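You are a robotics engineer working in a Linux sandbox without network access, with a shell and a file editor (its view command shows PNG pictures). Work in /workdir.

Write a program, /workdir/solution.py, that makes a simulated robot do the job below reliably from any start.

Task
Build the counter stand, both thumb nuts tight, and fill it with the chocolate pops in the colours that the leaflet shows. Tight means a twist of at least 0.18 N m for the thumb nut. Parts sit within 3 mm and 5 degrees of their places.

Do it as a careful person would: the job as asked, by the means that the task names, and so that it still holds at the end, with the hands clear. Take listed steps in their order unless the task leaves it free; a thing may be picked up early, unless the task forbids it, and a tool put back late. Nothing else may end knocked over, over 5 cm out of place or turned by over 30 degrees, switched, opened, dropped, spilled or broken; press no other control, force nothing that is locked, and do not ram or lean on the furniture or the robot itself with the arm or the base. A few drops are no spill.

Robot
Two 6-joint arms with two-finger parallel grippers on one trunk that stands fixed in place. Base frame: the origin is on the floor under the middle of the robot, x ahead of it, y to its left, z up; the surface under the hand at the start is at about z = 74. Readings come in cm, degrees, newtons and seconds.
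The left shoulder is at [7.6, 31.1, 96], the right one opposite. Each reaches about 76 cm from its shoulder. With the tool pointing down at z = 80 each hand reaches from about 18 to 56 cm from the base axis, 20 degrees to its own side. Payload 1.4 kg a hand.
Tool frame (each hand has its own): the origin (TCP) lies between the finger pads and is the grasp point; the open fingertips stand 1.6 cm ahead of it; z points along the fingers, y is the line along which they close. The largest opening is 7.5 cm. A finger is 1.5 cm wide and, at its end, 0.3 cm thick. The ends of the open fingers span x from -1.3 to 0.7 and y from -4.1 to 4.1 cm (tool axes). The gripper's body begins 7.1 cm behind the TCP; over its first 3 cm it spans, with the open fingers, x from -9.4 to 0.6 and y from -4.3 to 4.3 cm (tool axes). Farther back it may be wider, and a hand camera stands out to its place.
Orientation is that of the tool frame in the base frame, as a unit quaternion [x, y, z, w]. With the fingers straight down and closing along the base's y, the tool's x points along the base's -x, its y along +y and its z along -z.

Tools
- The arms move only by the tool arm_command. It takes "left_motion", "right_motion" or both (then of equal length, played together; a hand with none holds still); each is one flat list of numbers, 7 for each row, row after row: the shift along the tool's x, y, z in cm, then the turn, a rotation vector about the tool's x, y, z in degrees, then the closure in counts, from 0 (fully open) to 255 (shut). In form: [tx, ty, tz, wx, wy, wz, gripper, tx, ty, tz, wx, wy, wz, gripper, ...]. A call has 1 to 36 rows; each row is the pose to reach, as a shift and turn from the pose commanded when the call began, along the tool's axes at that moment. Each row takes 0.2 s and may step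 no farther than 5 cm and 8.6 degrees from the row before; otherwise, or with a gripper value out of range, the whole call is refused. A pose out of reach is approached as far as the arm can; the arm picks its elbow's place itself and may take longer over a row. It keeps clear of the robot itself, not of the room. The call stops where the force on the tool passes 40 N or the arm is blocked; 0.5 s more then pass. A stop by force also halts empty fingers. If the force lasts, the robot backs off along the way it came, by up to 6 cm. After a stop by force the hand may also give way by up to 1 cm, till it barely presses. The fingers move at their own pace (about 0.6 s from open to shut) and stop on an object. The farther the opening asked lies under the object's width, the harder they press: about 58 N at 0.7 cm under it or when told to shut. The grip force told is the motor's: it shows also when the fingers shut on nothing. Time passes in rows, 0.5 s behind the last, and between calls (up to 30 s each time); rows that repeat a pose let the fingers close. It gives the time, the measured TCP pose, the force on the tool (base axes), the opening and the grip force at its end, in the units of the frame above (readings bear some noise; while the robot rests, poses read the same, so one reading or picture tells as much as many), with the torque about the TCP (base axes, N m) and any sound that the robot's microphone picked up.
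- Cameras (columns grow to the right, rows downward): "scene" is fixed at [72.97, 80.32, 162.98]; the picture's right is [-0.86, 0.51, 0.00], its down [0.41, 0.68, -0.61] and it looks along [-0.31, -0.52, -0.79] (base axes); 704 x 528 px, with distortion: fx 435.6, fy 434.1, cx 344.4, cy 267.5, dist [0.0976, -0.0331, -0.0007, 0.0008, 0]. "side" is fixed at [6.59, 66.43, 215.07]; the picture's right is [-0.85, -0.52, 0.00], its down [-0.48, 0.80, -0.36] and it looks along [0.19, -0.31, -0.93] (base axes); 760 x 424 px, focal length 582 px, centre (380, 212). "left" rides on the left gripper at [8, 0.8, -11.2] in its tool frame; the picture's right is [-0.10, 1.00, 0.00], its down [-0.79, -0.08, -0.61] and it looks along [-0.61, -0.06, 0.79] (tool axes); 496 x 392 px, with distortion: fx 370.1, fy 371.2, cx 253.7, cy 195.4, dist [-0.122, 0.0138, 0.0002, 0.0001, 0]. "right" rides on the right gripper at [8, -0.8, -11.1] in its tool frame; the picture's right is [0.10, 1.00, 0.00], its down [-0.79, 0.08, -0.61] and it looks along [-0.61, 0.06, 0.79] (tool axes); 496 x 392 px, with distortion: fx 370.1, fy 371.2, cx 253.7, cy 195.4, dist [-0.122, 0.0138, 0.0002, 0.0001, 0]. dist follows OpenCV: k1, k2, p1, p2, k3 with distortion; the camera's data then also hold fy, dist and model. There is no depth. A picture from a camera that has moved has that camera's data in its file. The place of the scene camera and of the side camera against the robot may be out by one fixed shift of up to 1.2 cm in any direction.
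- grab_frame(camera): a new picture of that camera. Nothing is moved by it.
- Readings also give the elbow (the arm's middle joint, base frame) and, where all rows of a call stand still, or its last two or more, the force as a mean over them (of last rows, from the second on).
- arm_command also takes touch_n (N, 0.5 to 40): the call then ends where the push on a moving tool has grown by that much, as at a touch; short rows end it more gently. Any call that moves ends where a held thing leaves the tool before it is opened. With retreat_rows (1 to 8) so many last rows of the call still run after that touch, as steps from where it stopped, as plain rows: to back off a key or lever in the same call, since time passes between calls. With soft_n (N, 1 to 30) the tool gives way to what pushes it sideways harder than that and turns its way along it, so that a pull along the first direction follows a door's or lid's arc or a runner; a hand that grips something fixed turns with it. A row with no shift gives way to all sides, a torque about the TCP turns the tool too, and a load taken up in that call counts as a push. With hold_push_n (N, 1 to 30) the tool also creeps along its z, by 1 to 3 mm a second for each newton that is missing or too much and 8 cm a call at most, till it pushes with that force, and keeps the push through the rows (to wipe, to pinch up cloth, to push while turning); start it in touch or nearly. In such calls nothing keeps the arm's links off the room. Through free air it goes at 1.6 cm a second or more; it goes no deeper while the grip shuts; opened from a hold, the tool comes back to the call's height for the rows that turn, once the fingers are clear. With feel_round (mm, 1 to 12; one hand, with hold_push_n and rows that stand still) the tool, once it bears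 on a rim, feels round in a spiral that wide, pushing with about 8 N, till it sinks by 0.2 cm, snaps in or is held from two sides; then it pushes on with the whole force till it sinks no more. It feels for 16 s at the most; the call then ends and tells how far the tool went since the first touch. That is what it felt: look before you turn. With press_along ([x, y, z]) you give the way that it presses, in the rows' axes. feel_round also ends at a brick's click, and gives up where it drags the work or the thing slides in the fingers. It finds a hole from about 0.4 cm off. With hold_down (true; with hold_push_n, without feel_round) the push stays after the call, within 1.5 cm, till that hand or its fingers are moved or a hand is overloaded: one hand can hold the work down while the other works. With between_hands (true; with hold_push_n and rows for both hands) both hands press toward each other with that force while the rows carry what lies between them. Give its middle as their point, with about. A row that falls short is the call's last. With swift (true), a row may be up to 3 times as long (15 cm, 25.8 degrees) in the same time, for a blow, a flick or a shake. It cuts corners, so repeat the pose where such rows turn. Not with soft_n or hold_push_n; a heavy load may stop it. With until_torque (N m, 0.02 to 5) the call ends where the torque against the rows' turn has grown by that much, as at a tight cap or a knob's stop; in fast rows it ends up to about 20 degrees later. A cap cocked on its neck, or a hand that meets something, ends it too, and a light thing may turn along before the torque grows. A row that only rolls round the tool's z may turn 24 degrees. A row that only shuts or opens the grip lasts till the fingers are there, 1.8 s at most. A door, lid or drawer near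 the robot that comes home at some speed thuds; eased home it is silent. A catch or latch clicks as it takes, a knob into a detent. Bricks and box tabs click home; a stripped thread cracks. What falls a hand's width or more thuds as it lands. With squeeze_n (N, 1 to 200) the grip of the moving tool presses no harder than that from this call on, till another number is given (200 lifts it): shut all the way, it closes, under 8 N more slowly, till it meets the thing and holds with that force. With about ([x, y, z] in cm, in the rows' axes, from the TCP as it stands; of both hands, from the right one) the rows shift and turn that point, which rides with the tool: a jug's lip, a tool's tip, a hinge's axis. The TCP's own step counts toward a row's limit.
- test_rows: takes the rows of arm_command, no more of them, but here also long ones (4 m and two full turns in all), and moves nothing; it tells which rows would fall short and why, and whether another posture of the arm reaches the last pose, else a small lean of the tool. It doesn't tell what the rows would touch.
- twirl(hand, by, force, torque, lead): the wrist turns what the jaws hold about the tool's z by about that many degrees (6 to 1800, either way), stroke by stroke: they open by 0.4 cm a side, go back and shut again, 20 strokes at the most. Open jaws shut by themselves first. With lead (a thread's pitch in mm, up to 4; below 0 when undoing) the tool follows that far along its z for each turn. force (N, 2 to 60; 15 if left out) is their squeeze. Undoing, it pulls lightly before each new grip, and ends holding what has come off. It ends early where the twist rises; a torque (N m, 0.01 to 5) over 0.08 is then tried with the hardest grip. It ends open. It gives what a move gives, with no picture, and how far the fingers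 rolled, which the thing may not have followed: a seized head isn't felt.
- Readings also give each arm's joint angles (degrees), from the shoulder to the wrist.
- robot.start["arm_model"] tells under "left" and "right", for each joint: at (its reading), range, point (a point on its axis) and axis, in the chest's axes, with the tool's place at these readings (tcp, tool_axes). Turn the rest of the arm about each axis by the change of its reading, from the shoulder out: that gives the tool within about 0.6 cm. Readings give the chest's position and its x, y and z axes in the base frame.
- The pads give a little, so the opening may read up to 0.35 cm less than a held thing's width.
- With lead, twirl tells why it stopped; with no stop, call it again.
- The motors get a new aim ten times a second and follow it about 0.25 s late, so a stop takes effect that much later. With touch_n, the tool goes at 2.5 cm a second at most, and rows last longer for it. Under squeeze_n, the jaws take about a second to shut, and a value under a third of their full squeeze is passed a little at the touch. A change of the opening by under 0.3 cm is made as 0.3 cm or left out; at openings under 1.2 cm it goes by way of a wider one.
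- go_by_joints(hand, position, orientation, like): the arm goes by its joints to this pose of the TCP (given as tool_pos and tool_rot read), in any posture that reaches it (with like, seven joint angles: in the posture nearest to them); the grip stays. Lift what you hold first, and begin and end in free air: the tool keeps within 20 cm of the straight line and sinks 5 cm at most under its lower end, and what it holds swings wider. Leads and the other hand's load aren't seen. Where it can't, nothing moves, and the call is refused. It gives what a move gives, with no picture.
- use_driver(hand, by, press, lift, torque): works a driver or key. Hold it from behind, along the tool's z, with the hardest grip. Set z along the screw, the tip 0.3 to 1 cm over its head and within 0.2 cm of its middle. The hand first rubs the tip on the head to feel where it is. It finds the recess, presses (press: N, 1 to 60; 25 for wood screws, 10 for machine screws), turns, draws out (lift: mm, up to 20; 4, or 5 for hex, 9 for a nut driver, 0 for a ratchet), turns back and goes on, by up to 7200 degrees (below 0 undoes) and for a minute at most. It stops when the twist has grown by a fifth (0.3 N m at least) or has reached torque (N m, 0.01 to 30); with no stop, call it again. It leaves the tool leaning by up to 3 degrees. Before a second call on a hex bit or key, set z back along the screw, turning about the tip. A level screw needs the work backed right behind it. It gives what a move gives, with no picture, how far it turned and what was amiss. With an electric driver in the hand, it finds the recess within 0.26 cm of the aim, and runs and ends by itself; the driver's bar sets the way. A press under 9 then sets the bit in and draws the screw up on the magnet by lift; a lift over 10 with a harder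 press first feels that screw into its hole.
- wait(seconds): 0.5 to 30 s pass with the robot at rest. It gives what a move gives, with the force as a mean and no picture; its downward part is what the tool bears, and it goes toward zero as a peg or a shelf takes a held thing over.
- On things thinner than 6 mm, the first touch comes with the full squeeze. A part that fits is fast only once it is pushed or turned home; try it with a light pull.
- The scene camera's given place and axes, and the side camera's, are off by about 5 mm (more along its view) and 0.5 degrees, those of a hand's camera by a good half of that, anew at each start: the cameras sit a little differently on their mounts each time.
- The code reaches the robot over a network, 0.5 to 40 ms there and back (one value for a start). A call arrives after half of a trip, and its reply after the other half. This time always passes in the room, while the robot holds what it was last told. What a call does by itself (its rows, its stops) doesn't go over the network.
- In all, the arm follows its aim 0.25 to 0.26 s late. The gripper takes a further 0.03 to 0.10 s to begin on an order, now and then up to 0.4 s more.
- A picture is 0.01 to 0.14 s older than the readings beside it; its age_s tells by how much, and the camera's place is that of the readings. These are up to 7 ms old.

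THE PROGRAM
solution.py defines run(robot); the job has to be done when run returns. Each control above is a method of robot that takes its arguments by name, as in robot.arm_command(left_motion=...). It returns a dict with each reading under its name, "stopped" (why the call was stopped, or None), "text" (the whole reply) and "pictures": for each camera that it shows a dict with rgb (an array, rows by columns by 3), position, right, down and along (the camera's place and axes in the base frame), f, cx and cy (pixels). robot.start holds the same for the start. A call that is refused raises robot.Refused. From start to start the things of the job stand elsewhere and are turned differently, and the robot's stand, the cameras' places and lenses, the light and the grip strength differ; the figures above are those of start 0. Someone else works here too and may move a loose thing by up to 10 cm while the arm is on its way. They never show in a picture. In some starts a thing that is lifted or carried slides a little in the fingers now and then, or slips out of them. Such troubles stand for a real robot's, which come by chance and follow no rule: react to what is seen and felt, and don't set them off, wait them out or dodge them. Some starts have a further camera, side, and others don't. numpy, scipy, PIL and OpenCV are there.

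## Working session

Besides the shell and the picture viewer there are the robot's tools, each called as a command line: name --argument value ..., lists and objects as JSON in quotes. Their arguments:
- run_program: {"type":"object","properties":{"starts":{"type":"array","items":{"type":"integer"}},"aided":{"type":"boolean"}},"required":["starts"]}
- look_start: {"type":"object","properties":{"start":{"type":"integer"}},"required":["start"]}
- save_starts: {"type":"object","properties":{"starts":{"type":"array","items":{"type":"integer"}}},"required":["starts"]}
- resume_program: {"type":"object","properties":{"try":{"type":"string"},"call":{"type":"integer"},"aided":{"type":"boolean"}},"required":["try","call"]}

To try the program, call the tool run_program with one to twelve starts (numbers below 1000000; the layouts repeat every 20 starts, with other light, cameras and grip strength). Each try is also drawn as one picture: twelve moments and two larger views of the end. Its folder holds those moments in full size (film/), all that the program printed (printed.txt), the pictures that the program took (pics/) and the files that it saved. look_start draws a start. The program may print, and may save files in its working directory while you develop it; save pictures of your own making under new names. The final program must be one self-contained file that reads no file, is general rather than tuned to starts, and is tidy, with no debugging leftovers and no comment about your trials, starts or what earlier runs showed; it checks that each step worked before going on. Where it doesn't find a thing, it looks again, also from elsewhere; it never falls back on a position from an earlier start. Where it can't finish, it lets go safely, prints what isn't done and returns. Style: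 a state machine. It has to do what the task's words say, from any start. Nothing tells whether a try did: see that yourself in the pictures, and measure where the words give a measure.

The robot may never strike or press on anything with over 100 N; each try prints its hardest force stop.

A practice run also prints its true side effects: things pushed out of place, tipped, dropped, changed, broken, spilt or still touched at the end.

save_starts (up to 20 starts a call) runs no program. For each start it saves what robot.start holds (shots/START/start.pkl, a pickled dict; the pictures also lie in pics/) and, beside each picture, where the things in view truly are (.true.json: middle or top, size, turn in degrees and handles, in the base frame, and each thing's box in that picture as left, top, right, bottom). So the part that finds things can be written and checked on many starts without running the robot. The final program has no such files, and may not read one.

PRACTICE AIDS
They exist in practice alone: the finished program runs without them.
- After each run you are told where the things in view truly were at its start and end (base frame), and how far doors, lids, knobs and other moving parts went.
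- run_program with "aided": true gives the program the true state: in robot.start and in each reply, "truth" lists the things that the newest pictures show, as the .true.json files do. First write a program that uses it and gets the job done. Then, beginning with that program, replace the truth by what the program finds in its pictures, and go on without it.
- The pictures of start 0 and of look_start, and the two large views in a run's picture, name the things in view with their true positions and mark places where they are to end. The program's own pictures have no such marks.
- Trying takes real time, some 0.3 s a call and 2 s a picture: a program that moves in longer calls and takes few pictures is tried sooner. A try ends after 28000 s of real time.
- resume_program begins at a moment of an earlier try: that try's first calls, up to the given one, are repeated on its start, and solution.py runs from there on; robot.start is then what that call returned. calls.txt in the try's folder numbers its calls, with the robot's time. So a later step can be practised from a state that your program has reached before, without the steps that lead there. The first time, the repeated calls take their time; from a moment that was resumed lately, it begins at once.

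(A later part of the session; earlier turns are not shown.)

```bash
cd /workdir; cat src/p1.py; cat src/p4.py
```

```text
"""Builds the chocolate pop stand and fills it as its leaflet shows.

Lengths are in cm and angles in degrees. A pose is a 4 x 4 matrix in the robot's base frame; a
twist is a rotation vector followed by a shift. The job itself is the state machine in class Job.
"""
from collections import Counter, namedtuple
from functools import cached_property, lru_cache, partial

import cv2
import numpy as np
from scipy import ndimage
from scipy.spatial.transform import Rotation

TABLE = 74.0
HANDS = ('left', 'right')
OTHER = {'left': 'right', 'right': 'left'}
EX, EY, EZ = np.eye(3)
RNG = np.random.default_rng(0)


class Setback(Exception):
    """A step did not work out; the state machine looks again and tries anew."""


# ------------------------------------------------------------------------------------ geometry

def norm(v):
    return np.linalg.norm(v, axis=-1)


def unit(v):
    v = np.asarray(v, float)
    return v / (norm(v)[..., None] + 1e-12)


def vec(*columns):
    return np.stack(np.broadcast_arrays(*columns), -1).astype(float)


def grid(*axes):
    return np.stack(np.meshgrid(*axes, indexing='ij'), -1).reshape(-1, len(axes)).astype(float)


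def heading(angle):
    return vec(np.cos(np.radians(angle)), np.sin(np.radians(angle)), 0)


def bearing(v):
    return np.degrees(np.arctan2(v[..., 1], v[..., 0]))


def angle_between(a, b):
    return np.degrees(np.arccos(np.clip((unit(a) * unit(b)).sum(-1), -1, 1)))


def rot(v):
    v = np.asarray(v, float)
    return Rotation.from_rotvec(v.reshape(-1, 3), degrees=True).as_matrix().reshape(v.shape + (3,))


def rotvec(R):
    return Rotation.from_matrix(R.reshape(-1, 3, 3)).as_rotvec(degrees=True).reshape(R.shape[:-1])


def pose(R=np.eye(3), p=(0, 0, 0)):
    R, p = np.asarray(R, float), np.asarray(p, float)
    T = np.zeros(np.broadcast_shapes(R.shape[:-2], p.shape[:-1]) + (4, 4))
    T[..., :3, :3], T[..., :3, 3], T[..., 3, 3] = R, p, 1
    return T


def flat(x, y, yaw=0.0, z=TABLE):
    return pose(rot(vec(0, 0, yaw)), vec(x, y, z))


def along(p, z, x=(0.6, 0.64, 0.48)):
    """The pose at p with the given z axis and its x axis as near to x as can be."""
    z = unit(z)
    y = unit(np.cross(z, x))
    return pose(np.stack(np.broadcast_arrays(np.cross(y, z), y, z), -1), p)


def inv(T):
    R = np.swapaxes(T[..., :3, :3], -1, -2)
    return pose(R, -(R @ T[..., :3, 3:])[..., 0])


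def apply(T, points):
    """Points (n x 3) given in the frame of each pose of T, in the outer frame."""
    points = np.asarray(points, float)
    if points.ndim == 1:
        return T[..., :3, :3] @ points + T[..., :3, 3]
    return points @ np.swapaxes(T[..., :3, :3], -1, -2) + T[..., None, :3, 3]


def shifted(T, shift):
    return pose(T[..., :3, :3], T[..., :3, 3] + shift)


def twisted(T, twist):
    return pose(rot(twist[..., :3]) @ T[..., :3, :3], T[..., :3, 3] + twist[..., 3:])


def twist_to(A, B):
    """The twist, in base axes, that takes pose A to pose B."""
    turn = rotvec(B[..., :3, :3] @ np.swapaxes(A[..., :3, :3], -1, -2))
    return np.concatenate([turn, B[..., :3, 3] - A[..., :3, 3]], -1)


def turned(T, turn, pivot):
    """T turned by a rotation vector about a point."""
    R = rot(turn)
    return pose(R @ T[..., :3, :3], (R @ (T[..., :3, 3] - pivot)[..., None])[..., 0] + pivot)


def spread(*sigmas):
    return np.diag(np.square(np.hstack(sigmas)))


# ---------------------------------------------------------------------------------- kinematics

SIDE = {'left': 1, 'right': -1}
JOINT_AXES = np.array([EZ, EY, EY, EY, EZ, EX])
LINKS = np.array([[0, 0, 0], [2, 0, 0], [0, 0, 26.4], [24.5, 0, 6], [7.4, 0, 0], [0, 0, 0]])
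FLANGE_TO_TOOL = pose([[0, 0, 1], [0, 1, 0], [-1, 0, 0]], [16.63, 0, -4.4])
JOINT_LOW = np.array([-110, -88, -76, -88, -88, -118.0])
JOINT_HIGH = np.array([110, 118, 85, 88, 88, 118.0])


def shoulder(hand):
    return np.array([6.0, 30.0 * SIDE[hand], 96.0])


def camera_mount(hand):
    side = SIDE[hand]
    return along([8.04, 0.8 * side, -11.15], [-0.609, -0.06 * side, 0.791], [-0.0985 * side, 0.995, 0])


def joint_frames(hand, q):
    frames = [pose(p=shoulder(hand))]
    for i in range(6):
        frames.append(frames[-1] @ pose(rot(q[..., i, None] * JOINT_AXES[i]), LINKS[i]))
    return frames[1:]


def forward(hand, q):
    return joint_frames(hand, q)[-1] @ FLANGE_TO_TOOL


def inverse(hand, T):
    """Joint angles for tool poses, elbow up, and by how much the arm could stretch farther."""
    x, y, z = (T[..., :3, i] for i in range(3))
    wrist = T[..., :3, 3] - 4.4 * x - 16.63 * z - shoulder(hand)
    swing = bearing(wrist)
    out, side = heading(swing), heading(swing + 90)
    pitch = np.arctan2(-z[..., 2], (z * out).sum(-1))
    normal = out * np.sin(pitch)[..., None] + EZ * np.cos(pitch)[..., None]
    roll = np.arctan2((y * normal).sum(-1), -(x * normal).sum(-1))
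    yaw = np.arcsin(np.clip((z * side).sum(-1), -1, 1))
    r = norm(wrist[..., :2]) - 2 - 7.4 * np.cos(pitch)
    h = wrist[..., 2] + 7.4 * np.sin(pitch)
    upper, fore = 26.4, np.hypot(24.5, 6)
    bend = np.arccos(np.clip((r * r + h * h - upper ** 2 - fore ** 2) / (2 * upper * fore), -1, 1))
    lift = np.arctan2(r, h) - np.arctan2(fore * np.sin(bend), upper + fore * np.cos(bend))
    elbow = bend - np.arctan2(24.5, 6)
    nod = (pitch - lift - elbow + np.pi) % (2 * np.pi) - np.pi
    q = np.degrees(vec(np.radians(swing), lift, elbow, nod, yaw, roll))
    return q, upper + fore - np.hypot(r, h)


def leeway(q, stretch):
    """How far a posture is from its limits, in degrees; 1 cm of stretch counts as 10."""
    joints = np.minimum(q - JOINT_LOW, JOINT_HIGH - q)[..., [0, 1, 3, 4, 5]].min(-1)
    return np.minimum(np.minimum(joints, JOINT_HIGH[2] - q[..., 2]), 10 * stretch)


class Calibration:
    """Where the hands and their cameras truly are, learnt from their views of the stand's base.

    The 25 numbers of an arm: joint zeroes, sag of four joints per cm of lever, twist of the arm's
    mount, shift of the tool, twist of the camera on the tool.
    """
    MEAN = np.hstack([np.zeros(6), [0.008, 0.002, 0.04, 0.017], np.zeros(15)])
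    SIGMA = np.hstack([[0.2] * 3, [2.5] * 3, [0.008, 0.006, 0.015, 0.015], [0.47] * 3, [0.63] * 3,
                       [0.08] * 3, [0.22] * 3, [0.26] * 3])
    SCATTER = spread([0.08] * 3, [0.05] * 3)
    Sight = namedtuple('Sight', 'hand q camera weight place')

    def __init__(self):
        self.errors = {hand: self.MEAN.copy() for hand in HANDS}
        self.doubt = {hand: spread(self.SIGMA) for hand in HANDS}
        self.finger_sights = {hand: [] for hand in HANDS}
        self.sights, self.places, self.drifts = [], [], []
        self.place_doubt = np.zeros((3, 3))

    @property
    def stand(self):
        return flat(*self.places[-1])

    def new_place(self, drift, place=None):
        """From now on the stand may be off its last place by about drift cm."""
        self.places.append(self.places[-1] if place is None else place)
        self.drifts.append(drift * np.array([1, 1, 3]))
        self.place_doubt = spread(self.drifts[-1] if place is None else np.zeros(3))

    @staticmethod
    def joint_error(hand, q, e):
        frames = joint_frames(hand, q)
        weight = apply(frames[5], [6, 0, 0])
        levers = vec(0, *[np.cross(weight - frames[j][..., :3, 3], frames[j][..., :3, :3] @ JOINT_AXES[j])[..., 2]
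                          for j in range(1, 5)], 0)
        return e[..., :6] + levers * vec(0, *np.moveaxis(e[..., 6:10], -1, 0), 0)

    @staticmethod
    def mount(hand, e):
        return twisted(pose(p=shoulder(hand)), e[..., 10:16]) @ pose(p=-shoulder(hand))

    def tool(self, hand, q, e=None):
        e = self.errors[hand] if e is None else e
        return self.mount(hand, e) @ forward(hand, q + self.joint_error(hand, q, e)) @ pose(p=e[..., 16:19])

    def lens(self, hand, e=None):
        """The camera's pose in the tool's frame."""
        return twisted(camera_mount(hand), (self.errors[hand] if e is None else e)[..., 19:25])

    def camera(self, hand, q, e=None):
        return self.tool(hand, q, e) @ self.lens(hand, e)

    def joints(self, hand, T):
        """The joint readings at which the tool truly has the poses T, and their leeway."""
        e = self.errors[hand]
        q, stretch = inverse(hand, inv(self.mount(hand, e)) @ T @ pose(p=-e[16:19]))
        q = q - self.joint_error(hand, q - e[:6], e)
        return q, leeway(q, stretch)

    def camera_doubt(self, hand, q):
        """Covariance of the twist by which the camera may be off against the stand."""
        camera = self.camera(hand, q)
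        J = twist_to(camera, self.camera(hand, q, self.errors[hand] + 1e-3 * np.eye(25))).T / 1e-3
        doubt = J @ self.doubt[hand] @ J.T + self.SCATTER
        if self.places:
            J = twist_to(camera, flat(*(self.places[-1] + 1e-3 * np.eye(3)).T) @ inv(self.stand) @ camera).T / 1e-3
            doubt += J @ self.place_doubt @ J.T
        return doubt

    def add_sight(self, hand, q, camera, weight):
        """Takes in a measured camera pose with its information matrix."""
        weight = weight @ np.linalg.inv(np.eye(6) + self.SCATTER @ weight)
        self.sights.append(self.Sight(hand, q, inv(self.stand) @ camera, weight, len(self.places) - 1))
        self.solve()

    def solve(self):
        size = 50 + 3 * len(self.places)
        for _ in range(3):
            H, g = np.eye(size) / 20.0 ** 2, np.zeros(size)
            for k in range(1, len(self.places)):
                at, J = 47 + 3 * k + np.arange(6), np.hstack([np.eye(3), -np.eye(3)]) / self.drifts[k][:, None]
                H[np.ix_(at, at)] += J.T @ J
                g[at] -= J.T @ J @ np.hstack(self.places[k - 1:k + 1])
            for k, hand in enumerate(HANDS):
                own, e = np.arange(25) + 25 * k, self.errors[hand]
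                H[own, own] += 1 / self.SIGMA ** 2
                g[own] += (self.MEAN - e) / self.SIGMA ** 2
                for twist, weight in self.finger_sights[hand]:
                    H[np.ix_(own[19:], own[19:])] += weight
                    g[own[19:]] += weight @ (twist - e[19:])
                sights = [s for s in self.sights if s.hand == hand]
                if not sights:
                    continue
                q, relative = np.array([s.q for s in sights]), np.array([s.camera for s in sights])
                places = np.array([self.places[s.place] for s in sights])
                model, seen = self.camera(hand, q), flat(*places.T) @ relative
                by_error = twist_to(model[:, None], self.camera(hand, q[:, None], e + 1e-3 * np.eye(25)))
                nudged = flat(*np.moveaxis(places[:, None] + 1e-3 * np.eye(3), -1, 0)) @ relative[:, None]
                slopes = np.concatenate([by_error, twist_to(nudged, seen[:, None])], 1) / 1e-3
                for s, J, miss in zip(sights, slopes, twist_to(model, seen)):
                    W = s.weight / (1 + (miss @ s.weight @ miss / 25 if len(sights) > 4 else 0))
                    at = np.hstack([own, 50 + 3 * s.place + np.arange(3)])
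                    H[np.ix_(at, at)] += J @ W @ J.T
                    g[at] += J @ W @ miss
            step = np.linalg.solve(H, g)
            self.places = list(np.array(self.places) + step[50:].reshape(-1, 3))
            for k, hand in enumerate(HANDS):
                self.errors[hand] = self.errors[hand] + step[25 * k:25 * k + 25]
        for k, hand in enumerate(HANDS):
            own = slice(25 * k, 25 * k + 25)
            self.doubt[hand] = np.linalg.inv(H[own, own])
        self.place_doubt = np.linalg.inv(H[-3:, -3:])


# ---------------------------------------------------------------------------- room and clearance

# A box or, if round, a cylinder about z, with half sizes and grown by a radius.
Solid = namedtuple('Solid', 'pose half radius round')
FAR = 3.0


class Unknown(Solid):
    """Room that things not yet found may take."""


def block(T, half_x, half_y, low, high):
    return Solid(T @ pose(p=[0, 0, (low + high) / 2]), np.array([half_x, half_y, (high - low) / 2]), 0, False)


def post(T, x, y, radius, low, high):
    return Solid(T @ pose(p=[x, y, (low + high) / 2]), np.array([radius, radius, (high - low) / 2]), 0, True)


def globe(centre, radius):
    return Solid(pose(p=centre), np.zeros(3), radius, False)


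def solids_of(kind, T):
    if kind in FLAVOURS:
        return [globe(T[:3, 3], BALL + 0.05), post(T, 0, 0, STICK_RADIUS, -STICK, 0)]
    if kind in ROUND:
        radius, half = ROUND[kind]
        return [post(T, 0, 0, radius, -half, half)]
    if kind == 'shelf':
        return [block(T, 2, 14.8, -0.5, 0.5)] + [post(T, 0, y, 0.7, 0, 0.5 + SOCKET) for y in SHELF_ROW]
    if kind == 'base':
        return ([block(T, 7, 15, 0, BASE_TOP)] + [post(T, -ROW_X, y, 0.7, 0, BASE_TOP + SOCKET) for y in BASE_ROW]
                + [post(T, ROW_X, y, 0.4, 0, ROD_TOP) for y in (ROD_Y, -ROD_Y)])
    if kind == 'leaflet':
        return [block(T @ PAGE @ pose(p=10 * EX), 10, 21.2, -1, 30)]
    if kind == 'rest':
        return [block(T, 0.6, 9.6, 0, 1.2)] + [block(T @ pose(p=y * EY), 2.5, 0.6, 0, 1.2) for y in (9, -9)]
    return [block(T, 4.8, 12.5, 0, 2.6)]


def spheres_of(kind):
    """Spheres that cover a thing while it is carried, in its own frame."""
    if kind == 'shelf':
        return np.vstack([grid([-1.1, 1.1], np.linspace(-14, 14, 19), [0], [1.1]), vec(0, SHELF_ROW, 1.5, 1.1)])
    if kind in FLAVOURS:
        return np.vstack([[0, 0, 0, BALL], vec(0, 0, np.linspace(-2, 0.3 - STICK, 6), 0.4)])
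    return vec(0, 0, [-1.6, 0, 1.6], 1.45) if kind == 'pillar' else vec(0, 0, [0], 1.55)


class Thing:
    """Something on the table, and how well it was made out. A pop is whole if its stick was seen."""

    def __init__(self, kind, T, merit=1.0):
        self.kind, self.pose, self.merit, self.whole = kind, T, merit, True

    @property
    def point(self):
        return self.pose[:3, 3]

    @property
    def solids(self):
        return solids_of(self.kind, self.pose)


def clearance(spheres, solids, floor=TABLE):
    """The least distance, up to FAR, of each set of spheres (..., n, 4) from the solids and the table."""
    rows = spheres.reshape(-1, 4)
    least = np.minimum(rows[:, 2] - rows[:, 3] - floor, FAR)
    low, high = rows[:, :3].T - rows[:, 3] - FAR, rows[:, :3].T + rows[:, 3] + FAR
    lowest, highest = low.min(1, initial=np.inf), high.max(1, initial=-np.inf)
    for solid in solids:
        centre, extent = solid.pose[:3, 3], np.abs(solid.pose[:3, :3]) @ solid.half + solid.radius
        if (centre + extent < lowest).any() or (centre - extent > highest).any():
            continue
        near = np.flatnonzero(low[2] < centre[2] + extent[2])
        for axis in (1, 0):
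            near = near[(low[axis, near] < centre[axis] + extent[axis]) & (high[axis, near] > centre[axis] - extent[axis])]
        local = np.abs((rows[near, :3] - centre) @ solid.pose[:3, :3])
        out = vec(norm(local[:, :2]), local[:, 2]) - solid.half[1:] if solid.round else local - solid.half
        distance = norm(np.maximum(out, 0)) + np.minimum(out.max(1), 0) - solid.radius - rows[near, 3]
        least[near] = np.minimum(least[near], distance)
    return least.reshape(spheres.shape[:-1]).min(-1)


def distance(point, solids):
    return clearance(np.append(point, 0)[None], solids, 0)


def in_sight(eyes, points, solids, spare=0.2):
    """Which eyes (n x 3) have a free line to which points (m x 3)."""
    steps = np.array([0.8, 1.3, 1.9, 2.6, 3.4, 4.3, 5.3, 6.4, 7.6, 9, 10.5, 12, 14, 16, 18, 20, 23, 26])
    lines = eyes[:, None] - points
    probes = points[:, None] + unit(lines)[:, :, None] * np.minimum(steps, norm(lines)[..., None])[..., None]
    return clearance(np.concatenate([probes, np.full(probes.shape[:-1] + (1,), spare)], -1), solids, 0) > 0


def place_spheres(T, spheres):
    centres = apply(T, spheres[:, :3])
    return np.concatenate([centres, np.broadcast_to(spheres[:, 3:], centres.shape[:-1] + (1,))], -1)


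def finger_spheres(gap):
    rows = [(1.44, 0.16, -0.5, 0.52, 3), (0.8, 0.21, -0.95, 0.5, 3), (0, 0.27, -1.5, 0.45, 4),
            (-1, 0.35, -2.2, 0.4, 4), (-2.2, 0.52, -2.9, 0.2, 4), (-3.6, 0.8, -4.6, -0.1, 4), (-5.9, 1.2, -9.2, -0.4, 6)]
    return np.vstack([vec(np.linspace(back, front, count), side * (gap / 2 + radius), z, radius)
                      for z, radius, back, front, count in rows for side in (1, -1)])


PALM_SPHERES = np.vstack([
    grid(np.linspace(-8.3, -0.5, 4), np.linspace(-3.3, 3.3, 4), [-8.2], [1.4]),
    vec(-4.4, 0, [-11, -14, -17], 3.2), [[-8, 0, -10, 2.2]], vec([0.5, 2.2, 3.9, 5.6], 0, -12, 0.9)])
ROBOT_BODY = [block(flat(-2, 0), 18, 46, 6, 16), post(flat(-8, 0), 0, 0, 5, 0, 75), block(flat(-2, 0), 14, 14, 55, 80)]


def hand_spheres(hand, gap):
    camera = np.append(apply(camera_mount(hand), [0, 0, -1]), 1.8)
    return np.vstack([finger_spheres(gap), PALM_SPHERES, camera])


def link_spheres(hand, q):
    """Spheres over the upper arm (the first four), the forearm and the wrist."""
    frames = joint_frames(hand, q)
    return np.concatenate([
        place_spheres(frames[1], vec(0, 0, [0, 8, 16, 24], 4.8)),
        place_spheres(frames[2], vec([3, 9, 15, 20, 24.5], 0, 6, 4.2)),
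        place_spheres(frames[3], vec([4, 7.4, 7.4], 0, [3, 4.5, 0], [3.5, 3.8, 3.5]))], -2)


# ------------------------------------------------------------------------------ driving the arms

OPEN, SHUT, NO_LOAD = 7.5, 0.4, np.zeros((0, 4))
PARKED = {hand: np.array([55.0 * SIDE[hand], -25, 15, 65, 0, 0]) for hand in HANDS}


def closure(gap):
    """The gripper count that leaves this opening."""
    return int(np.clip(round(253 - gap / 0.0301), 0, 255)) if 0 < gap < OPEN else 255 * (gap <= 0)


def straight(A, B, step=0.5):
    """Poses on the straight way from A to B, both included."""
    twist = twist_to(A, B)
    count = int(max(norm(twist[3:]), norm(twist[:3]) / 3) / step) + 2
    return twisted(A, np.linspace(0, 1, count)[:, None] * twist)


def joint_line(stops, step=2.5):
    parts = [np.linspace(a, b, int(np.abs(b - a).max() / step) + 2)[1:] for a, b in zip(stops, stops[1:])]
    return np.vstack([stops[0]] + parts)


def effort(a, b):
    """About how many seconds it takes from one posture to another."""
    return norm((b - a) * [1.3, 1.2, 1.2, 0.8, 1, 1]) / 45


class Rig:
    """The two arms and their cameras, spoken to in true poses."""

    def __init__(self, robot):
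        self.robot, self.reply, self.calibration = robot, robot.start, Calibration()
        self.aim = {hand: self.read_pose(hand) for hand in HANDS}
        self.grip = {hand: closure(self.gap(hand) + 0.1) for hand in HANDS}
        self.load = {hand: NO_LOAD for hand in HANDS}
        self.lenses, self.rested = {}, True

    def read_pose(self, hand):
        return pose(Rotation.from_quat(self.reply[hand + '_tool_rot']).as_matrix(), self.reply[hand + '_tool_pos'])

    def q(self, hand):
        return inverse(hand, self.read_pose(hand))[0]

    def tool(self, hand):
        return self.calibration.tool(hand, self.q(hand))

    def posture(self, hand, T):
        return self.calibration.joints(hand, T)[0]

    def gap(self, hand):
        return self.reply[hand + '_finger_gap']

    def twist(self, hand):
        """The torque on the tool about the upright."""
        return self.reply[hand + '_moment'][2]

    def spheres(self, hand, q=None, gap=None, load=None):
        """Spheres over an arm and what it holds; by default as it stands now."""
        q = self.q(hand) if q is None else q
        own = [hand_spheres(hand, self.gap(hand) if gap is None else gap), self.load[hand] if load is None else load]
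        return np.concatenate([link_spheres(hand, q), place_spheres(self.calibration.tool(hand, q), np.vstack(own))], -2)

    def arm_solids(self, hand, spare=1.5):
        """An arm as an obstacle to the other one."""
        coarse = np.vstack([vec([0, -1.5, -2, -7, -2, -7], [0, 0, 3, 3, -3, -3], [0, -3, -7, -7, -7, -7], 3.5),
                            [[-4.4, 0, -13, 4], [8.5, 0, -12, 2], [3.5, 0, -12, 2]], self.load[hand]])
        spheres = np.vstack([link_spheres(hand, self.q(hand)), place_spheres(self.tool(hand), coarse)])
        return [globe(s[:3], s[3] + spare) for s in spheres]

    def room(self, hand, q, solids, gap=None, load=None):
        """The clearance of postures from the solids, the robot's body and the own upper arm."""
        spheres = self.spheres(hand, q, gap, load)
        own = norm(spheres[..., :3, None, :3] - spheres[..., None, 12:, :3]) - 5.5 - spheres[..., None, 12:, 3]
        return np.minimum(clearance(spheres[..., 2:, :], solids + ROBOT_BODY), own.min((-1, -2)))

    def send(self, hand, poses, **options):
        """Plays poses, as the arm reads them, one in each row. Tells whether all were played."""
        for first in range(0, len(poses), 36):
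            batch = poses[first:first + 36]
            steps = inv(self.aim[hand]) @ batch
            rows = np.column_stack([steps[:, :3, 3], rotvec(steps[:, :3, :3]), np.full(len(batch), self.grip[hand])])
            self.reply = self.robot.arm_command(**{hand + '_motion': rows.ravel().tolist()}, **options)
            self.aim[hand], self.rested = batch[-1], False
            if self.reply['stopped']:
                self.aim[hand] = self.read_pose(hand)
                return False
        return True

    def follow(self, hand, path, pace=1.0, **options):
        """Moves through a dense path of postures at a share of the top speed, easing in and out."""
        poses = np.concatenate([self.aim[hand][None], forward(hand, path)])
        twists = twist_to(poses[:-1], poses[1:])
        swings = np.abs(np.diff(inverse(hand, poses)[0][:, :4], axis=0)).max(1)
        spans = np.max([norm(twists[:, 3:]) / 4.6, norm(twists[:, :3]) / 8, swings / 7], 0) + 1e-9
        marks = np.append(0, np.cumsum(spans))
        speed = np.ones(1)
        while len(speed) < 2 or speed.sum() * pace < marks[-1]:
            rows = np.arange(len(speed) + 1)
            speed = np.minimum(1, 0.3 * (1 + np.minimum(rows, rows[::-1])))
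        wanted = np.cumsum(speed) / speed.sum() * marks[-1]
        at = np.minimum(np.searchsorted(marks, wanted) - 1, len(spans) - 1)
        return self.send(hand, twisted(poses[at], twists[at] * ((wanted - marks[at]) / spans[at])[:, None]), **options)

    def resync(self, hand):
        """In free air, takes the arm's aim to be where the arm is."""
        self.aim[hand] = self.read_pose(hand)

    def aimed(self, hand):
        """The true pose that the arm is aiming at."""
        return self.calibration.tool(hand, inverse(hand, self.aim[hand])[0])

    def trace(self, hand, poses, pace=0.4, **options):
        return self.follow(hand, self.calibration.joints(hand, poses)[0], pace, **options)

    def slide(self, hand, T, pace=0.4, **options):
        """Moves the aim in a straight line to the true pose T."""
        return self.trace(hand, straight(self.aimed(hand), T)[1:], pace, **options)

    def settle(self, hand, T, points, tolerance, tries=8):
        """In free air, nudges the arm until the given points of the tool lie as they do at T."""
        for attempt in range(tries + 1):
            now = self.tool(hand)
            miss = norm((apply(now, points) - apply(T, points)) * [1, 1, 0.4]).max()
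            if miss < tolerance or attempt == tries:
                return miss
            self.resync(hand)
            self.slide(hand, twisted(now, twist_to(now, T) * (1 if attempt == 0 else 0.7)), 0.3)

    def set_gap(self, hand, gap, squeeze=200):
        self.grip[hand] = closure(gap)
        self.send(hand, self.aim[hand][None], squeeze_n=squeeze)
        return self.gap(hand)

    def route(self, hand, goal, solids):
        """A dense free path of postures from the present one to the goal, or None."""
        start = self.q(hand)
        groups = [[solid for solid in solids if isinstance(solid, Unknown) == unknown] for unknown in (False, True)]
        groups = [(group, self.room(hand, np.array([start, goal]), group)) for group in groups if group]

        def raised(q):
            T = self.calibration.tool(hand, q)
            inward = unit((shoulder(hand) - T[:3, 3]) * [1, 1, 0])
            shifts = np.array([up * EZ + back * inward for up in (4, 9, 16) for back in (0, 4, 10)])
            options, margin = self.calibration.joints(hand, shifted(T, shifts))
            return [[]] + [[option] for option in options[margin > 0]]

        middles = RNG.uniform([-25, -35, -35, 0, -30, -30], [25, 25, 35, 85, 30, 30], (12, 6))
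        middles[:, [0, 5]] += (start + goal)[[0, 5]] / 2
        middles = [[]] + [[q] for q in np.clip(middles, JOINT_LOW + 3, JOINT_HIGH - 3)]
        routes = [[start] + a + m + b + [goal] for a in raised(start) for m in middles for b in raised(goal)]
        routes.sort(key=lambda stops: sum(effort(a, b) + 0.2 for a, b in zip(stops, stops[1:])))
        tips, known = self.calibration.tool(hand, np.array([start, goal]))[:, :3, 3], {}

        def spare(a, b):
            """The least clearance on a leg, apart from what is owed to the tightness of the ends."""
            key = a.tobytes() + b.tobytes()
            if key not in known:
                path = joint_line([a, b], 1.8)
                away = norm(self.calibration.tool(hand, path)[:, None, :3, 3] - tips)
                rooms = [(self.room(hand, path, group), (ends - 0.15 + 0.2 * away).min(1)) for group, ends in groups]
                known[key] = min(room[room < owed].min(initial=FAR) for room, owed in rooms)
            return known[key]

        for needed in (1.8, 0.7):
            for stops in routes:
                if all(spare(a, b) > needed for a, b in zip(stops, stops[1:])):
                    return joint_line(stops)
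        return None

    def reach(self, hand, goal, solids, pace=1.0):
        """Goes to a posture through free air, if there is a way; the other arm makes room if it has to."""
        other = OTHER[hand]
        blocked = clearance(self.spheres(hand, goal), self.arm_solids(other), 0) < 0.5
        path = None if blocked else self.route(hand, goal, solids + self.arm_solids(other))
        if path is None and not len(self.load[other]) and effort(self.q(other), PARKED[other]) > 0.2:
            if self.go_along(other, self.route(other, PARKED[other], solids + self.arm_solids(hand))):
                path = self.route(hand, goal, solids + self.arm_solids(other))
        return self.go_along(hand, path, pace)

    def travel(self, hand, goal, solids, pace=1.0):
        if not self.reach(hand, goal, solids, pace):
            raise Setback('no free way for the %s arm' % hand)

    def park(self, hand, solids):
        if effort(self.q(hand), PARKED[hand]) > 0.2:
            self.travel(hand, PARKED[hand], solids)

    def go_along(self, hand, path, pace=1.0):
        if path is None:
            return False
        self.resync(hand)
        if not self.follow(hand, path[1:], pace):
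            raise Setback('the %s arm was stopped: %s' % (hand, self.reply['stopped']))
        return True

    def rest(self):
        """Lets the arms come to rest, if they have just moved."""
        if not self.rested:
            self.reply, self.rested = self.robot.wait(seconds=0.5), True

    def picture(self, hand):
        self.rest()
        data = self.robot.grab_frame(camera=hand)['pictures'][hand]
        lens = self.lenses.setdefault(hand, Lens(data))
        lens.learn_table(data['rgb'])
        q, model = self.q(hand), self.calibration
        picture = Picture(data['rgb'], lens, hand, q, self.gap(hand), model.camera(hand, q), model.camera_doubt(hand, q))
        picture.blockers = self.spheres(OTHER[hand], load=NO_LOAD)
        return picture

    def viewpoints(self, hand, target, near, far, lowest=25, count=3000):
        """Random postures in which the camera has the target in the free top of its picture."""
        rise = np.arcsin(RNG.uniform(np.sin(np.radians(lowest)), 1, count))
        back = heading(RNG.uniform(0, 360, count)) * np.cos(rise)[:, None] + EZ * np.sin(rise)[:, None]
        cameras = along(target + back * RNG.uniform(near, far, (count, 1)), -back, RNG.normal(size=(count, 3)))
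        cameras = cameras @ pose(rot(vec(RNG.uniform(-17, -11, count), RNG.uniform(-10, 10, count), 0)))
        q, margin = self.calibration.joints(hand, cameras @ inv(self.calibration.lens(hand)))
        easy = (margin > 4) & (np.abs(q[:, 0]) < 78)
        return q[easy], cameras[easy]
```

```bash
cd /workdir; cat src/p5.py; cat src/p6.py
```

```text
# ------------------------------------------------------------------------------------ planning

# A place for a thing: its pose there, from how high above it the thing is lowered, and the turns
# about its axis with which it may sit there.
Place = namedtuple('Place', 'pose entry spins')
Plan = namedtuple('Plan', 'hand grip width target merit')

ANY_SPIN = np.arange(0, 360, 10.0)
TILTS = np.concatenate([np.arange(-42, 43, 7.0), np.outer([-1, 1], [47, 50, 52, 54, 56, 59, 65]).ravel()])
SPARE_GAP, STROKE_GAP, RELEASE_GAP, BACK_OFF, HOVER = 1.3, 1.1, 0.8, 4.0, 2.0
STROKE_STEP, LEAN = 5.0, 12


def pinches(centres, closings, width, floor, lift, penalty=0.0, pad=(0, 0, 0.7)):
    """Tool poses that pinch at centres along closing directions, at all tilts about these directions.

    The tool rises by up to lift to keep its tips above the floor. Gives poses, widths and penalties.
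    """
    centres, y = (np.repeat(v, len(TILTS), 0) for v in np.broadcast_arrays(centres, closings))
    down = unit(y * y[:, 2:] - EZ)
    z = (rot(y * np.resize(TILTS, len(y))[:, None]) @ down[..., None])[..., 0]
    tools = along(centres, z, np.cross(y, z)) @ pose(p=-np.array(pad))
    tips = np.vstack([finger_corners(side, width + SPARE_GAP)[0] for side in (1, -1)])
    rise = np.maximum(floor - apply(tools, tips)[..., 2].min(1), 0) / -down[:, 2]
    keep = rise <= lift
    return shifted(tools, -down * rise[:, None])[keep], np.full(keep.sum(), width), (penalty + 3 * rise)[keep]


def leaning(directions, angle):
    return np.vstack([unit(directions + sign * np.tan(np.radians(angle)) * EZ) for sign in (1, -1)])


def pop_grips(T):
    ball, axis, around = T[:3, 3], T[:3, 2], heading(ANY_SPIN)
    sets = [pinches(ball, y[np.abs(y @ axis) < 0.66], 2 * BALL, TABLE + 0.3, 0.3, penalty, (0, 0, pad))
            for y, penalty, pad in ((around, 0, 0.7), (leaning(around, 8), 0.5, 0.7), (leaning(around, 15), 6, 1.1))]
    across = unit(np.cross(axis, EZ)) * [[1], [-1]] if abs(axis[2]) < 0.9 else around @ T[:3, :3].T
    for down in (2.8, 3.6, 4.6):
        tools, widths, penalties = pinches(ball - down * axis, across, 2 * STICK_RADIUS, TABLE + 0.25, 0.6, 5 + down)
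        free = clearance(place_spheres(tools, finger_spheres(2 * STICK_RADIUS)), [globe(ball, BALL)], 0) > 0.3
        sets.append((tools[free], widths[free], penalties[free]))
    return sets


def shelf_grips(T):
    across = heading(ANY_SPIN) @ T[:3, :3].T
    return [pinches(apply(T, [0, 0, 0.2]), across[[0, 18]], 4.0, max(T[2, 3] - 0.5, TABLE + 0.3), 0.25)] + [
        pinches(apply(T, [0, y, 1.6]), across, 1.4, T[2, 3] + 0.8, 0.4, 12) for y in SHELF_ROW[1:3]]


def round_grips(T, radius, half):
    axis, across = T[:3, 2], heading(ANY_SPIN) @ T[:3, :3].T
    level, centre = across[np.abs(across[:, 2]) < 0.2], T[:3, 3] + (half / 2 - 0.15) * axis * np.round(axis[2])
    floor = max(T[2, 3] - (half if abs(axis[2]) > 0.5 else radius), TABLE) + 0.28
    return [pinches(centre, level, 2 * radius, floor, 0.55),
            pinches(centre, level, 2 * radius, floor, 0.3, 12, (-0.2, 0, 1.35)),
            pinches(centre, leaning(level, 13), 2 * radius, floor, 0.7, 17, (-0.2, 0, 1.35))]


def grips(thing):
    """The ways to grip a thing: tool poses, gripped widths and penalties."""
    if thing.kind in ROUND:
        sets = round_grips(thing.pose, *ROUND[thing.kind])
    else:
        sets = (shelf_grips if thing.kind == 'shelf' else pop_grips)(thing.pose)
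    return [np.concatenate(column) for column in zip(*sets)]


def ease(margin):
    """The merit of a posture with this leeway."""
    return np.where(margin > 1, 10 * np.tanh(margin / 14), -np.inf)


class Planner:
    """Chooses grips, hands and resting places that keep clear of everything."""

    def __init__(self, rig):
        self.rig, self.joints = rig, rig.calibration.joints

    def tightness(self, hand, tools, gap, solids):
        """The merit of the clearance that the arm has through each row of tool poses."""
        q = self.joints(hand, tools)[0]
        room = np.empty(len(tools))
        for width in np.unique(gap):
            chosen = np.broadcast_to(gap, room.shape) == width
            room[chosen] = self.rig.room(hand, q[chosen], solids, width, NO_LOAD).min(1)
        return np.where(room > 0.2, 12 * np.minimum(room, 0.7), -np.inf)

    def takes(self, hand, thing, solids):
        """The grips with which a hand can take a thing, as its poses in the tool's frame, widths and merits."""
        tools, widths, penalties = grips(thing)
        ways = np.stack([tools, tools @ pose(p=-1.3 * EZ), tools @ pose(p=-2.6 * EZ), tools @ pose(p=-BACK_OFF * EZ),
                         shifted(tools, 2.5 * EZ)], 1)
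        merits = ease(self.joints(hand, ways)[1].min(1)) - penalties
        fit = np.isfinite(merits)
        merits[fit] += self.tightness(hand, ways[fit], widths[fit] + SPARE_GAP, solids + thing.solids)
        fit = np.isfinite(merits)
        return inv(tools[fit]) @ thing.pose, widths[fit], merits[fit]

    def puts(self, hand, held, widths, merits, place, solids):
        """The best plan to put a thing at a place, for its poses in the tool's frame; or None."""
        targets = place.pose @ pose(rot(vec(0, 0, place.spins)))
        tools = (targets[None] @ inv(held)[:, None]).reshape(-1, 4, 4)
        which, spin = np.divmod(np.arange(len(tools)), len(targets))
        within = self.joints(hand, tools)[1] > 1
        tools, which, spin = tools[within], which[within], spin[within]
        ways = np.stack([tools, tools @ pose(p=-1.7 * EZ), tools @ pose(p=-3.4 * EZ),
                         shifted(tools, place.entry / 2 * EZ), shifted(tools, (place.entry + 2.5) * EZ)], 1)
        totals = merits[which] + 1.5 * ease(self.joints(hand, ways)[1].min(1)) - LEAN * (1 + tools[:, 2, 2])
        order = np.argsort(-totals + RNG.uniform(0, 2, len(totals)))[:np.isfinite(totals).sum()]
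        best = None
        for first in range(0, min(len(order), 3000), 150):
            batch = order[first:first + 150]
            if best and best.merit > totals[batch].max() + 6:
                break
            final = totals[batch] + self.tightness(hand, ways[batch], widths[which[batch]] + RELEASE_GAP, solids)
            k = batch[final.argmax()]
            if final.max() > (best.merit if best else -np.inf):
                best = Plan(hand, held[which[k]], widths[which[k]], targets[spin[k]], final.max())
        return best

    def direct(self, thing, place, solids, later=()):
        """The best plan to take a thing and put it at a place in one grip; or None."""
        plans = []
        for hand in HANDS:
            held, widths, merits = self.takes(hand, thing, solids + list(later))
            plans.append(len(held) and self.puts(hand, held, widths, merits, place, solids))
        return max(filter(None, plans), key=lambda plan: plan.merit, default=None)

    def can_take(self, thing, solids):
        return any(len(self.takes(hand, thing, solids)[0]) for hand in HANDS)

    def resting_places(self, kind, spots, solids):
        """Random places at which a small thing could be set down with room all round it."""
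        for spot in RNG.permutation(spots):
            if kind in FLAVOURS:
                T = along(spot + BALL * EZ, -lying(RNG.uniform(-75, 75)))
            else:
                T = pose(p=spot + ROUND[kind][1] * EZ)
            spheres = place_spheres(T, spheres_of(kind))
            if clearance(spheres, solids, 0) > 2.4 and norm((spots - spheres[-1, :3])[:, :2]).min() < 1.5:
                yield Place(T, 0.5, ANY_SPIN)

    def relay(self, holds, kind, place, spots, solids, later):
        """The best plan to set a thing down where it can be taken to its place, with the solids that stand later.

        The holds are, by hand, the thing's poses in the tool's frame with widths and merits.
        """
        plans = []
        for tried, rest in enumerate(self.resting_places(kind, spots, solids) if kind != 'shelf' else []):
            if tried > 150 or tried > 25 and sum(plan.merit > 0 for plan in plans) > 5:
                break
            firsts = [self.puts(hand, *(column[np.argsort(-hold[2])[:120]] for column in hold), rest, solids)
                      for hand, hold in holds.items() if len(hold[0])]
            first = max(filter(None, firsts), key=lambda plan: plan.merit, default=None)
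            if first:
                second = self.direct(Thing(kind, rest.pose), place, solids, later)
                plans.append(first._replace(merit=0.3 * first.merit + (second.merit if second else -60)))
        return max(plans, key=lambda plan: plan.merit, default=None)

    def stroke(self, centre, solids):
        """The hand, the first tool pose and the angle of a long clockwise stroke about a seated nut."""
        tools = pinches(centre + 0.1 * EZ, EY[None], NUT_WIDTH, centre[2] - NUT_HEIGHT / 2 + 0.45, 0.7, pad=(-0.2, 0, 0.9))[0]
        arcs = turned(tools[:, None], vec(0, 0, -np.arange(0, 720, STROKE_STEP)), centre)
        best = (0,)
        for hand in HANDS:
            q, margin = self.joints(hand, arcs)
            free = (margin > 5) & (self.joints(hand, arcs @ pose(p=-BACK_OFF * EZ))[1] > 1)
            free[free] = self.rig.room(hand, q[free], solids, NUT_WIDTH + STROKE_GAP, NO_LOAD) > 0.2
            for arc, runs in zip(arcs, (ndimage.label(row)[0] for row in free)):
                run = arc[runs == 1 + np.bincount(runs, minlength=2)[1:].argmax()]
                span = min((len(run) - 1) * STROKE_STEP, 220)
                merit = span * (1 - angle_between(arc[0, :3, 2], -EZ) / 120)
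                best = (merit, hand, run[0], span) if merit > best[0] else best
        if best[0] < 20:
            raise Setback('no hand has room to turn the nut')
        return best[1:]

# ------------------------------------------------------------------------------------ the scene

class Scene:
    """What is known of the table, and the looking that it takes to know it."""

    def __init__(self, rig):
        self.rig, self.calibration = rig, rig.calibration
        self.leaflet, self.fixtures, self.loose, self.spots = None, [], [], np.zeros((0, 3))
        self.mounted = {}
        self.pictures = []

    @property
    def stand(self):
        return self.calibration.stand

    @property
    def built(self):
        """The things that are on the stand."""
        return [Thing(thing.kind, self.stand @ thing.pose) for thing in self.mounted.values()]

    @property
    def stand_shape(self):
        shape, threads = list(BASE_SHAPE), dict(THREADS)
        for slot, thing in self.mounted.items():
            if slot.kind == 'shelf':
                shape += placed(SHELF_SHAPE, thing.pose)
            if slot.kind == 'nut':
                del threads[slot.y]
        return shape + list(threads.values())

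    def solids(self, but=None):
        """All that stands in the way, but for one loose thing or the thing in one slot."""
        things = self.fixtures + [thing for slot, thing in zip(self.mounted, self.built) if slot != but] + self.loose
        return solids_of('base', self.stand) + [solid for thing in things if thing is not but for solid in thing.solids]

    def unexplored(self):
        """The known solids, and all the room that things not yet found may take."""
        low = [Unknown(*block(flat(60, 20), 60, 100, -60, 12))]
        if self.leaflet is not None:
            return low + self.solids() + [block(self.leaflet @ PAGE @ pose(p=30 * EX), 20, 100, -10, 42)]
        front = self.stand[0, 3] + 14 if self.calibration.places else 50
        return low + [Unknown(*block(flat(front, 20) @ PAGE @ pose(p=40 * EX), 40, 100, -40, 32))]

    def look(self, hand, held=(), roughly=False):
        picture = self.rig.picture(hand)
        if self.calibration.places:
            self.register(picture, held, roughly)
        return picture

    def register(self, picture, held=(), roughly=False):
        """Fits a picture to the stand, which also improves the calibration."""
        stand, camera, doubt, free = self.stand, picture.camera, picture.doubt, picture.free
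        sigma = np.sqrt(np.diag(doubt))
        reach = 3 + 14 * norm(sigma[:3]) + 28 * norm(sigma[3:])
        unsure = roughly and reach > 22
        if unsure:
            picture.camera = aim_at_stand(picture, self.stand_shape, stand)
        picture.free = picture.apart_from([thing for thing in self.built if thing.kind != 'shelf'] + list(held))
        seen, weight, agree = fit_camera(picture, self.stand_shape, stand, min(reach, 22))
        picture.free, count, share = free, agree.sum(), agree.sum() / max(len(agree), 1)
        if unsure:
            ends = picture.sees(apply(stand, grid([-5, 0, 5], [-16, 16], [1]))).reshape(3, 2).any(0).all()
            good = ends and count >= 50 and share > 0.6
        else:
            good = count >= 50 and share > 0.45 or len(held) and count >= 12 and share > 0.65
        if not good:
            picture.camera, picture.doubt = camera, doubt
            return False
        picture.on_stand = inv(stand) @ picture.camera
        self.calibration.add_sight(picture.hand, picture.q, seen, weight)
        picture.camera = self.stand @ picture.on_stand
        return True

    def update(self, pictures):
        """Brings the cameras of pictures in line with the latest calibration."""
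        for p in pictures:
            if p.on_stand is None:
                p.camera, p.doubt = self.calibration.camera(p.hand, p.q), self.calibration.camera_doubt(p.hand, p.q)
            else:
                p.camera = self.stand @ p.on_stand
        return pictures

    def go_to_best(self, hand, postures, merits, solids):
        """Goes to the best of the postures that is free, if there is one."""
        ranked = postures[np.argsort(-merits)[:np.isfinite(merits).sum()]][:600]
        return any(self.rig.reach(hand, q, solids) for q in ranked[self.rig.room(hand, ranked, solids) > 1.5][:40:8])

    def look_from(self, hand, postures, merits, solids, roughly=False):
        if not self.go_to_best(hand, postures, merits, solids):
            raise Setback('no place to look from')
        return self.look(hand, roughly=roughly)

    def share_in_view(self, hand, cameras, points):
        """Which points each camera pose would have in the free part of its picture."""
        lens, local = self.rig.lenses[hand], apply(inv(cameras), points)
        free = open_view(lens, hand, round(self.rig.gap(hand), 1))
        return (sample(free, lens.project(local)) > 0.9) & (local[..., 2] > 5)

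    def measure_fingers(self, hand):
        """Learns from the open fingertips how the camera sits on the hand."""
        self.rig.set_gap(hand, OPEN)
        picture = self.rig.picture(hand)
        picture.camera, picture.doubt = camera_mount(hand), spread(Calibration.SIGMA[19:])
        picture.free, picture.blockers = np.ones_like(picture.free), picture.blockers[:0]
        seen, weight, agree = fit_camera(picture, FINGERTIP_SHAPE, np.eye(4), 20)
        if agree.mean() > 0.45:
            weight = weight @ np.linalg.inv(np.eye(6) + spread([0.1] * 3, [0.05] * 3) @ weight)
            self.calibration.finger_sights[hand].append((twist_to(camera_mount(hand), seen), weight))
        self.rig.set_gap(hand, SHUT)

    def base_views(self, hand, T, near):
        """Postures that look at a base at T, with merits for seeing all of it from above."""
        postures, cameras = self.rig.viewpoints(hand, apply(T, 2 * EZ), near, 48, 40)
        whole = self.share_in_view(hand, cameras, apply(T, grid([-9, 0, 9], [-18, -6, 6, 18], [2]))).mean(1)
        return postures, whole + unit(cameras[:, :3, 3] - T[:3, 3])[:, 2]

    def find_stand(self, hands=HANDS):
        """Looks over the table until a picture shows the base well."""
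        model = self.calibration
        guess = self.stand if model.places else flat(46, 20)
        for attempt in range(12):
            hand = min(hands, key=lambda h: norm(shoulder(h) - guess[:3, 3]))
            postures, merits = self.base_views(hand, guess, 40)
            merits = 10 * merits - effort(self.rig.q(hand), postures)
            picture = self.look_from(hand, postures, merits, self.unexplored(), True)
            if picture.on_stand is not None:
                return
            score, T = match_stand([picture], Overhead([15, -50], [85, 90], 0.5))
            if score > 0.6:
                if model.places and T[:3, 0] @ self.stand[:3, 0] < 0:
                    T = T @ pose(rot(180 * EZ))
                turn = (bearing(T[:3, 0]) - model.places[-1][2] + 180) % 360 - 180 if model.places else bearing(T[:3, 0])
                model.new_place(20, np.array([T[0, 3], T[1, 3], turn + (model.places[-1][2] if model.places else 0)]))
                picture.doubt = picture.doubt + spread([0.1, 0.1, 2], [1, 1, 0.1])
                if self.register(picture, roughly=True):
                    return
                del model.places[-1], model.drifts[-1]
            guess = T if score > 0.3 and attempt % 3 != 2 else flat(*RNG.uniform([36, -15], [54, 55]))
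        raise Setback('the base of the stand was not found')

    def calibrate(self, hand, count=6):
        """Views of the base from postures that differ widely."""
        for _ in range(count + 6):
            done = [s.q for s in self.calibration.sights if s.hand == hand]
            if len(done) >= count:
                return
            postures, merits = self.base_views(hand, self.stand, 27 if len(done) > 1 else 38)
            novelty = np.min([norm((postures - q) * [0, 1, 1, 1, 1, 0.6]) for q in done], 0) if done else 0
            merits = novelty - 14 * effort(self.rig.q(hand), postures) + (50 if len(done) > 1 else 200) * merits
            self.pictures.append(self.look_from(hand, postures, merits, self.unexplored(), True))
        raise Setback('the %s camera could not make out the base' % hand)

    def cells(self):
        """Points all over the part of the table that the arms can reach."""
        cells = grid(np.arange(-22, 31, 3), np.arange(-60, 61, 3), [TABLE + 1.5]) + self.stand[:3, 3] * [1, 1, 0]
        return cells[np.min([norm((cells - shoulder(hand))[:, :2]) for hand in HANDS], 0) < 76]

    def sweep(self, cells, times=2):
        """Takes more pictures until the cells have been seen well so many times."""
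        def shown(hand, cameras):
            lines = cameras[:, None, :3, 3] - cells
            return self.share_in_view(hand, cameras, cells) & (norm(lines) < 58) & (unit(lines)[..., 2] > 0.55)

        solids = self.unexplored()
        need = times - sum((shown(p.hand, p.camera[None])[0] for p in self.pictures), np.zeros(len(cells)))
        for _ in range(30):
            if (need > 0).mean() < 0.01:
                return
            options = []
            for hand in HANDS:
                targets = cells[RNG.choice(np.flatnonzero(need > 0), 1500)]
                postures, cameras = self.rig.viewpoints(hand, targets, 30, 50, 40, 1500)
                free = self.rig.room(hand, postures, solids) > 1.5
                gains = shown(hand, cameras[free]) @ np.clip(need, 0, 2)
                options.append((hand, postures[free], gains / (3 + effort(self.rig.q(hand), postures[free]))))
            hand, postures, merits = max(options, key=lambda option: option[2].max(initial=0))
            if merits.max(initial=0) < 0.002 * len(cells):
                return
            self.pictures.append(self.look_from(hand, postures, merits, solids))
            need -= shown(hand, self.pictures[-1].camera[None])[0]

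    def close_look(self, points, near, solids, hands=HANDS, facing=EZ, earlier=()):
        """A picture of some points from nearby, from about the facing direction and unlike earlier ones."""
        centre, options = points.mean(0), []
        for hand in hands:
            postures, cameras = self.rig.viewpoints(hand, centre, near, 50, 15)
            eyes = cameras[:, :3, 3]
            shown = self.share_in_view(hand, cameras, points) & in_sight(eyes, points, solids)
            novelty = np.min([np.minimum(angle_between(eyes - centre, p.eye - centre), 40) for p in earlier] or [0], 0)
            merits = (60 * shown.mean(1) - norm(eyes - centre) - angle_between(eyes - centre, facing) / 4 + novelty / 2
                      - 2 * effort(self.rig.q(hand), postures))
            options.append((hand, postures, np.where(self.rig.room(hand, postures, self.unexplored()) > 1.5, merits, -np.inf)))
        return self.look_from(*max(options, key=lambda option: option[2].max(initial=-np.inf)), self.unexplored())

    def find_fixtures(self, view):
        """The leaflet and the drying blocks."""
        pictures = self.pictures
        score, T = match_leaflet(pictures, view)
        if score < 0.5:
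            raise Setback('the leaflet was not found')
        showing = nearest_views(pictures, apply(T, 15 * EY), 3) + nearest_views(pictures, apply(T, -15 * EY), 3)
        self.leaflet = fit_thing(showing, SHAPES['leaflet'], T, spread([0.1, 0.1, 2], [1, 1, 0.1]), 12).pose
        self.fixtures = [Thing('leaflet', self.leaflet)] + [thing for thing in self.fixtures if thing.kind == 'rest']
        for T in match_box(pictures, view, lambda p: p.colour('paper'), 4.8, 12.5, 2.6, 3):
            fit = fit_thing(nearest_views(pictures, T[:3, 3]), SHAPES['block'], T, spread([0.1, 0.1, 3], [0.8, 0.8, 0.1]), 10)
            if agreement(fit) > 0.4:
                self.fixtures.append(Thing('block', fit.pose))

    def find_shelf(self, view):
        """The loose shelf, and the rest on which it lies."""
        for T in match_box(self.pictures, view, woodwork, 2, 14.8, 2.2, 2):
            if distance(apply(T, EZ), solids_of('base', self.stand)) > 0:
                fit = fit_thing(nearest_views(self.pictures, T[:3, 3]), SHELF_SHAPE, shifted(T, 1.7 * EZ),
                                spread([2, 6, 3], [0.8, 0.8, 0.5]), 10)
                if agreement(fit) > 0.3:
                    self.loose.append(Thing('shelf', fit.pose))
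                    if not any(thing.kind == 'rest' for thing in self.fixtures):
                        self.fixtures.append(Thing('rest', flat(*fit.pose[:2, 3], bearing(fit.pose[:3, 0]))))
                    return

    def take_stock(self):
        """Makes out everything that lies about from the pictures, and looks closer at what is doubtful."""
        view, self.loose = Overhead(self.stand[:2, 3] - [26, 64], self.stand[:2, 3] + [34, 64]), []
        self.update(self.pictures)
        self.find_fixtures(view)
        if not any(thing.kind == 'shelf' for thing in self.built):
            self.find_shelf(view)
        large = self.solids()
        small = spot(self.pictures, view, large, self.leaflet)
        doubtful = [thing for thing in small if thing.merit < 0.5 or not thing.whole or thing.point[2] > TABLE + 3]
        for thing in doubtful:
            for _ in range(2):
                around = thing.point + 5 * heading(np.arange(0, 360, 60)) * (thing.kind in FLAVOURS) + EZ
                self.pictures.append(self.close_look(around, 22, large, earlier=self.pictures[-1:]))
        self.loose += spot(self.update(self.pictures), view, large, self.leaflet) if doubtful else small
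        table, seen = view.lay(self.pictures, lambda p: p.colour('table'), 0)
        bare = ndimage.distance_transform_edt((table[..., 0] > 0.45) & (seen > 0.1)) * view.step > 2.5
        self.spots = view.points(0)[::3, ::3][bare[::3, ::3]]

    def read_leaflet(self):
        """The flavours that the leaflet's view from above shows, for the shelf's sockets and then the base's."""
        dots = DIAGRAM_SCALE * np.vstack([vec(ROW_X, SHELF_ROW, 0), vec(-ROW_X, BASE_ROW, 0)])
        T, pictures, readings = self.leaflet @ DIAGRAM, [], []
        for _ in range(5):
            frame = apply(T, grid([-3.5, 3.5], [-6, 0, 6], [0.5]))
            pictures.append(self.close_look(frame, 20, self.solids(), facing=T[:3, 2], earlier=pictures))
            readings.append(read_dots(pictures[-1], T, dots))
            if readings[-1] and readings.count(readings[-1]) > 1:
                return readings[-1]
        raise Setback('the leaflet could not be read')
```

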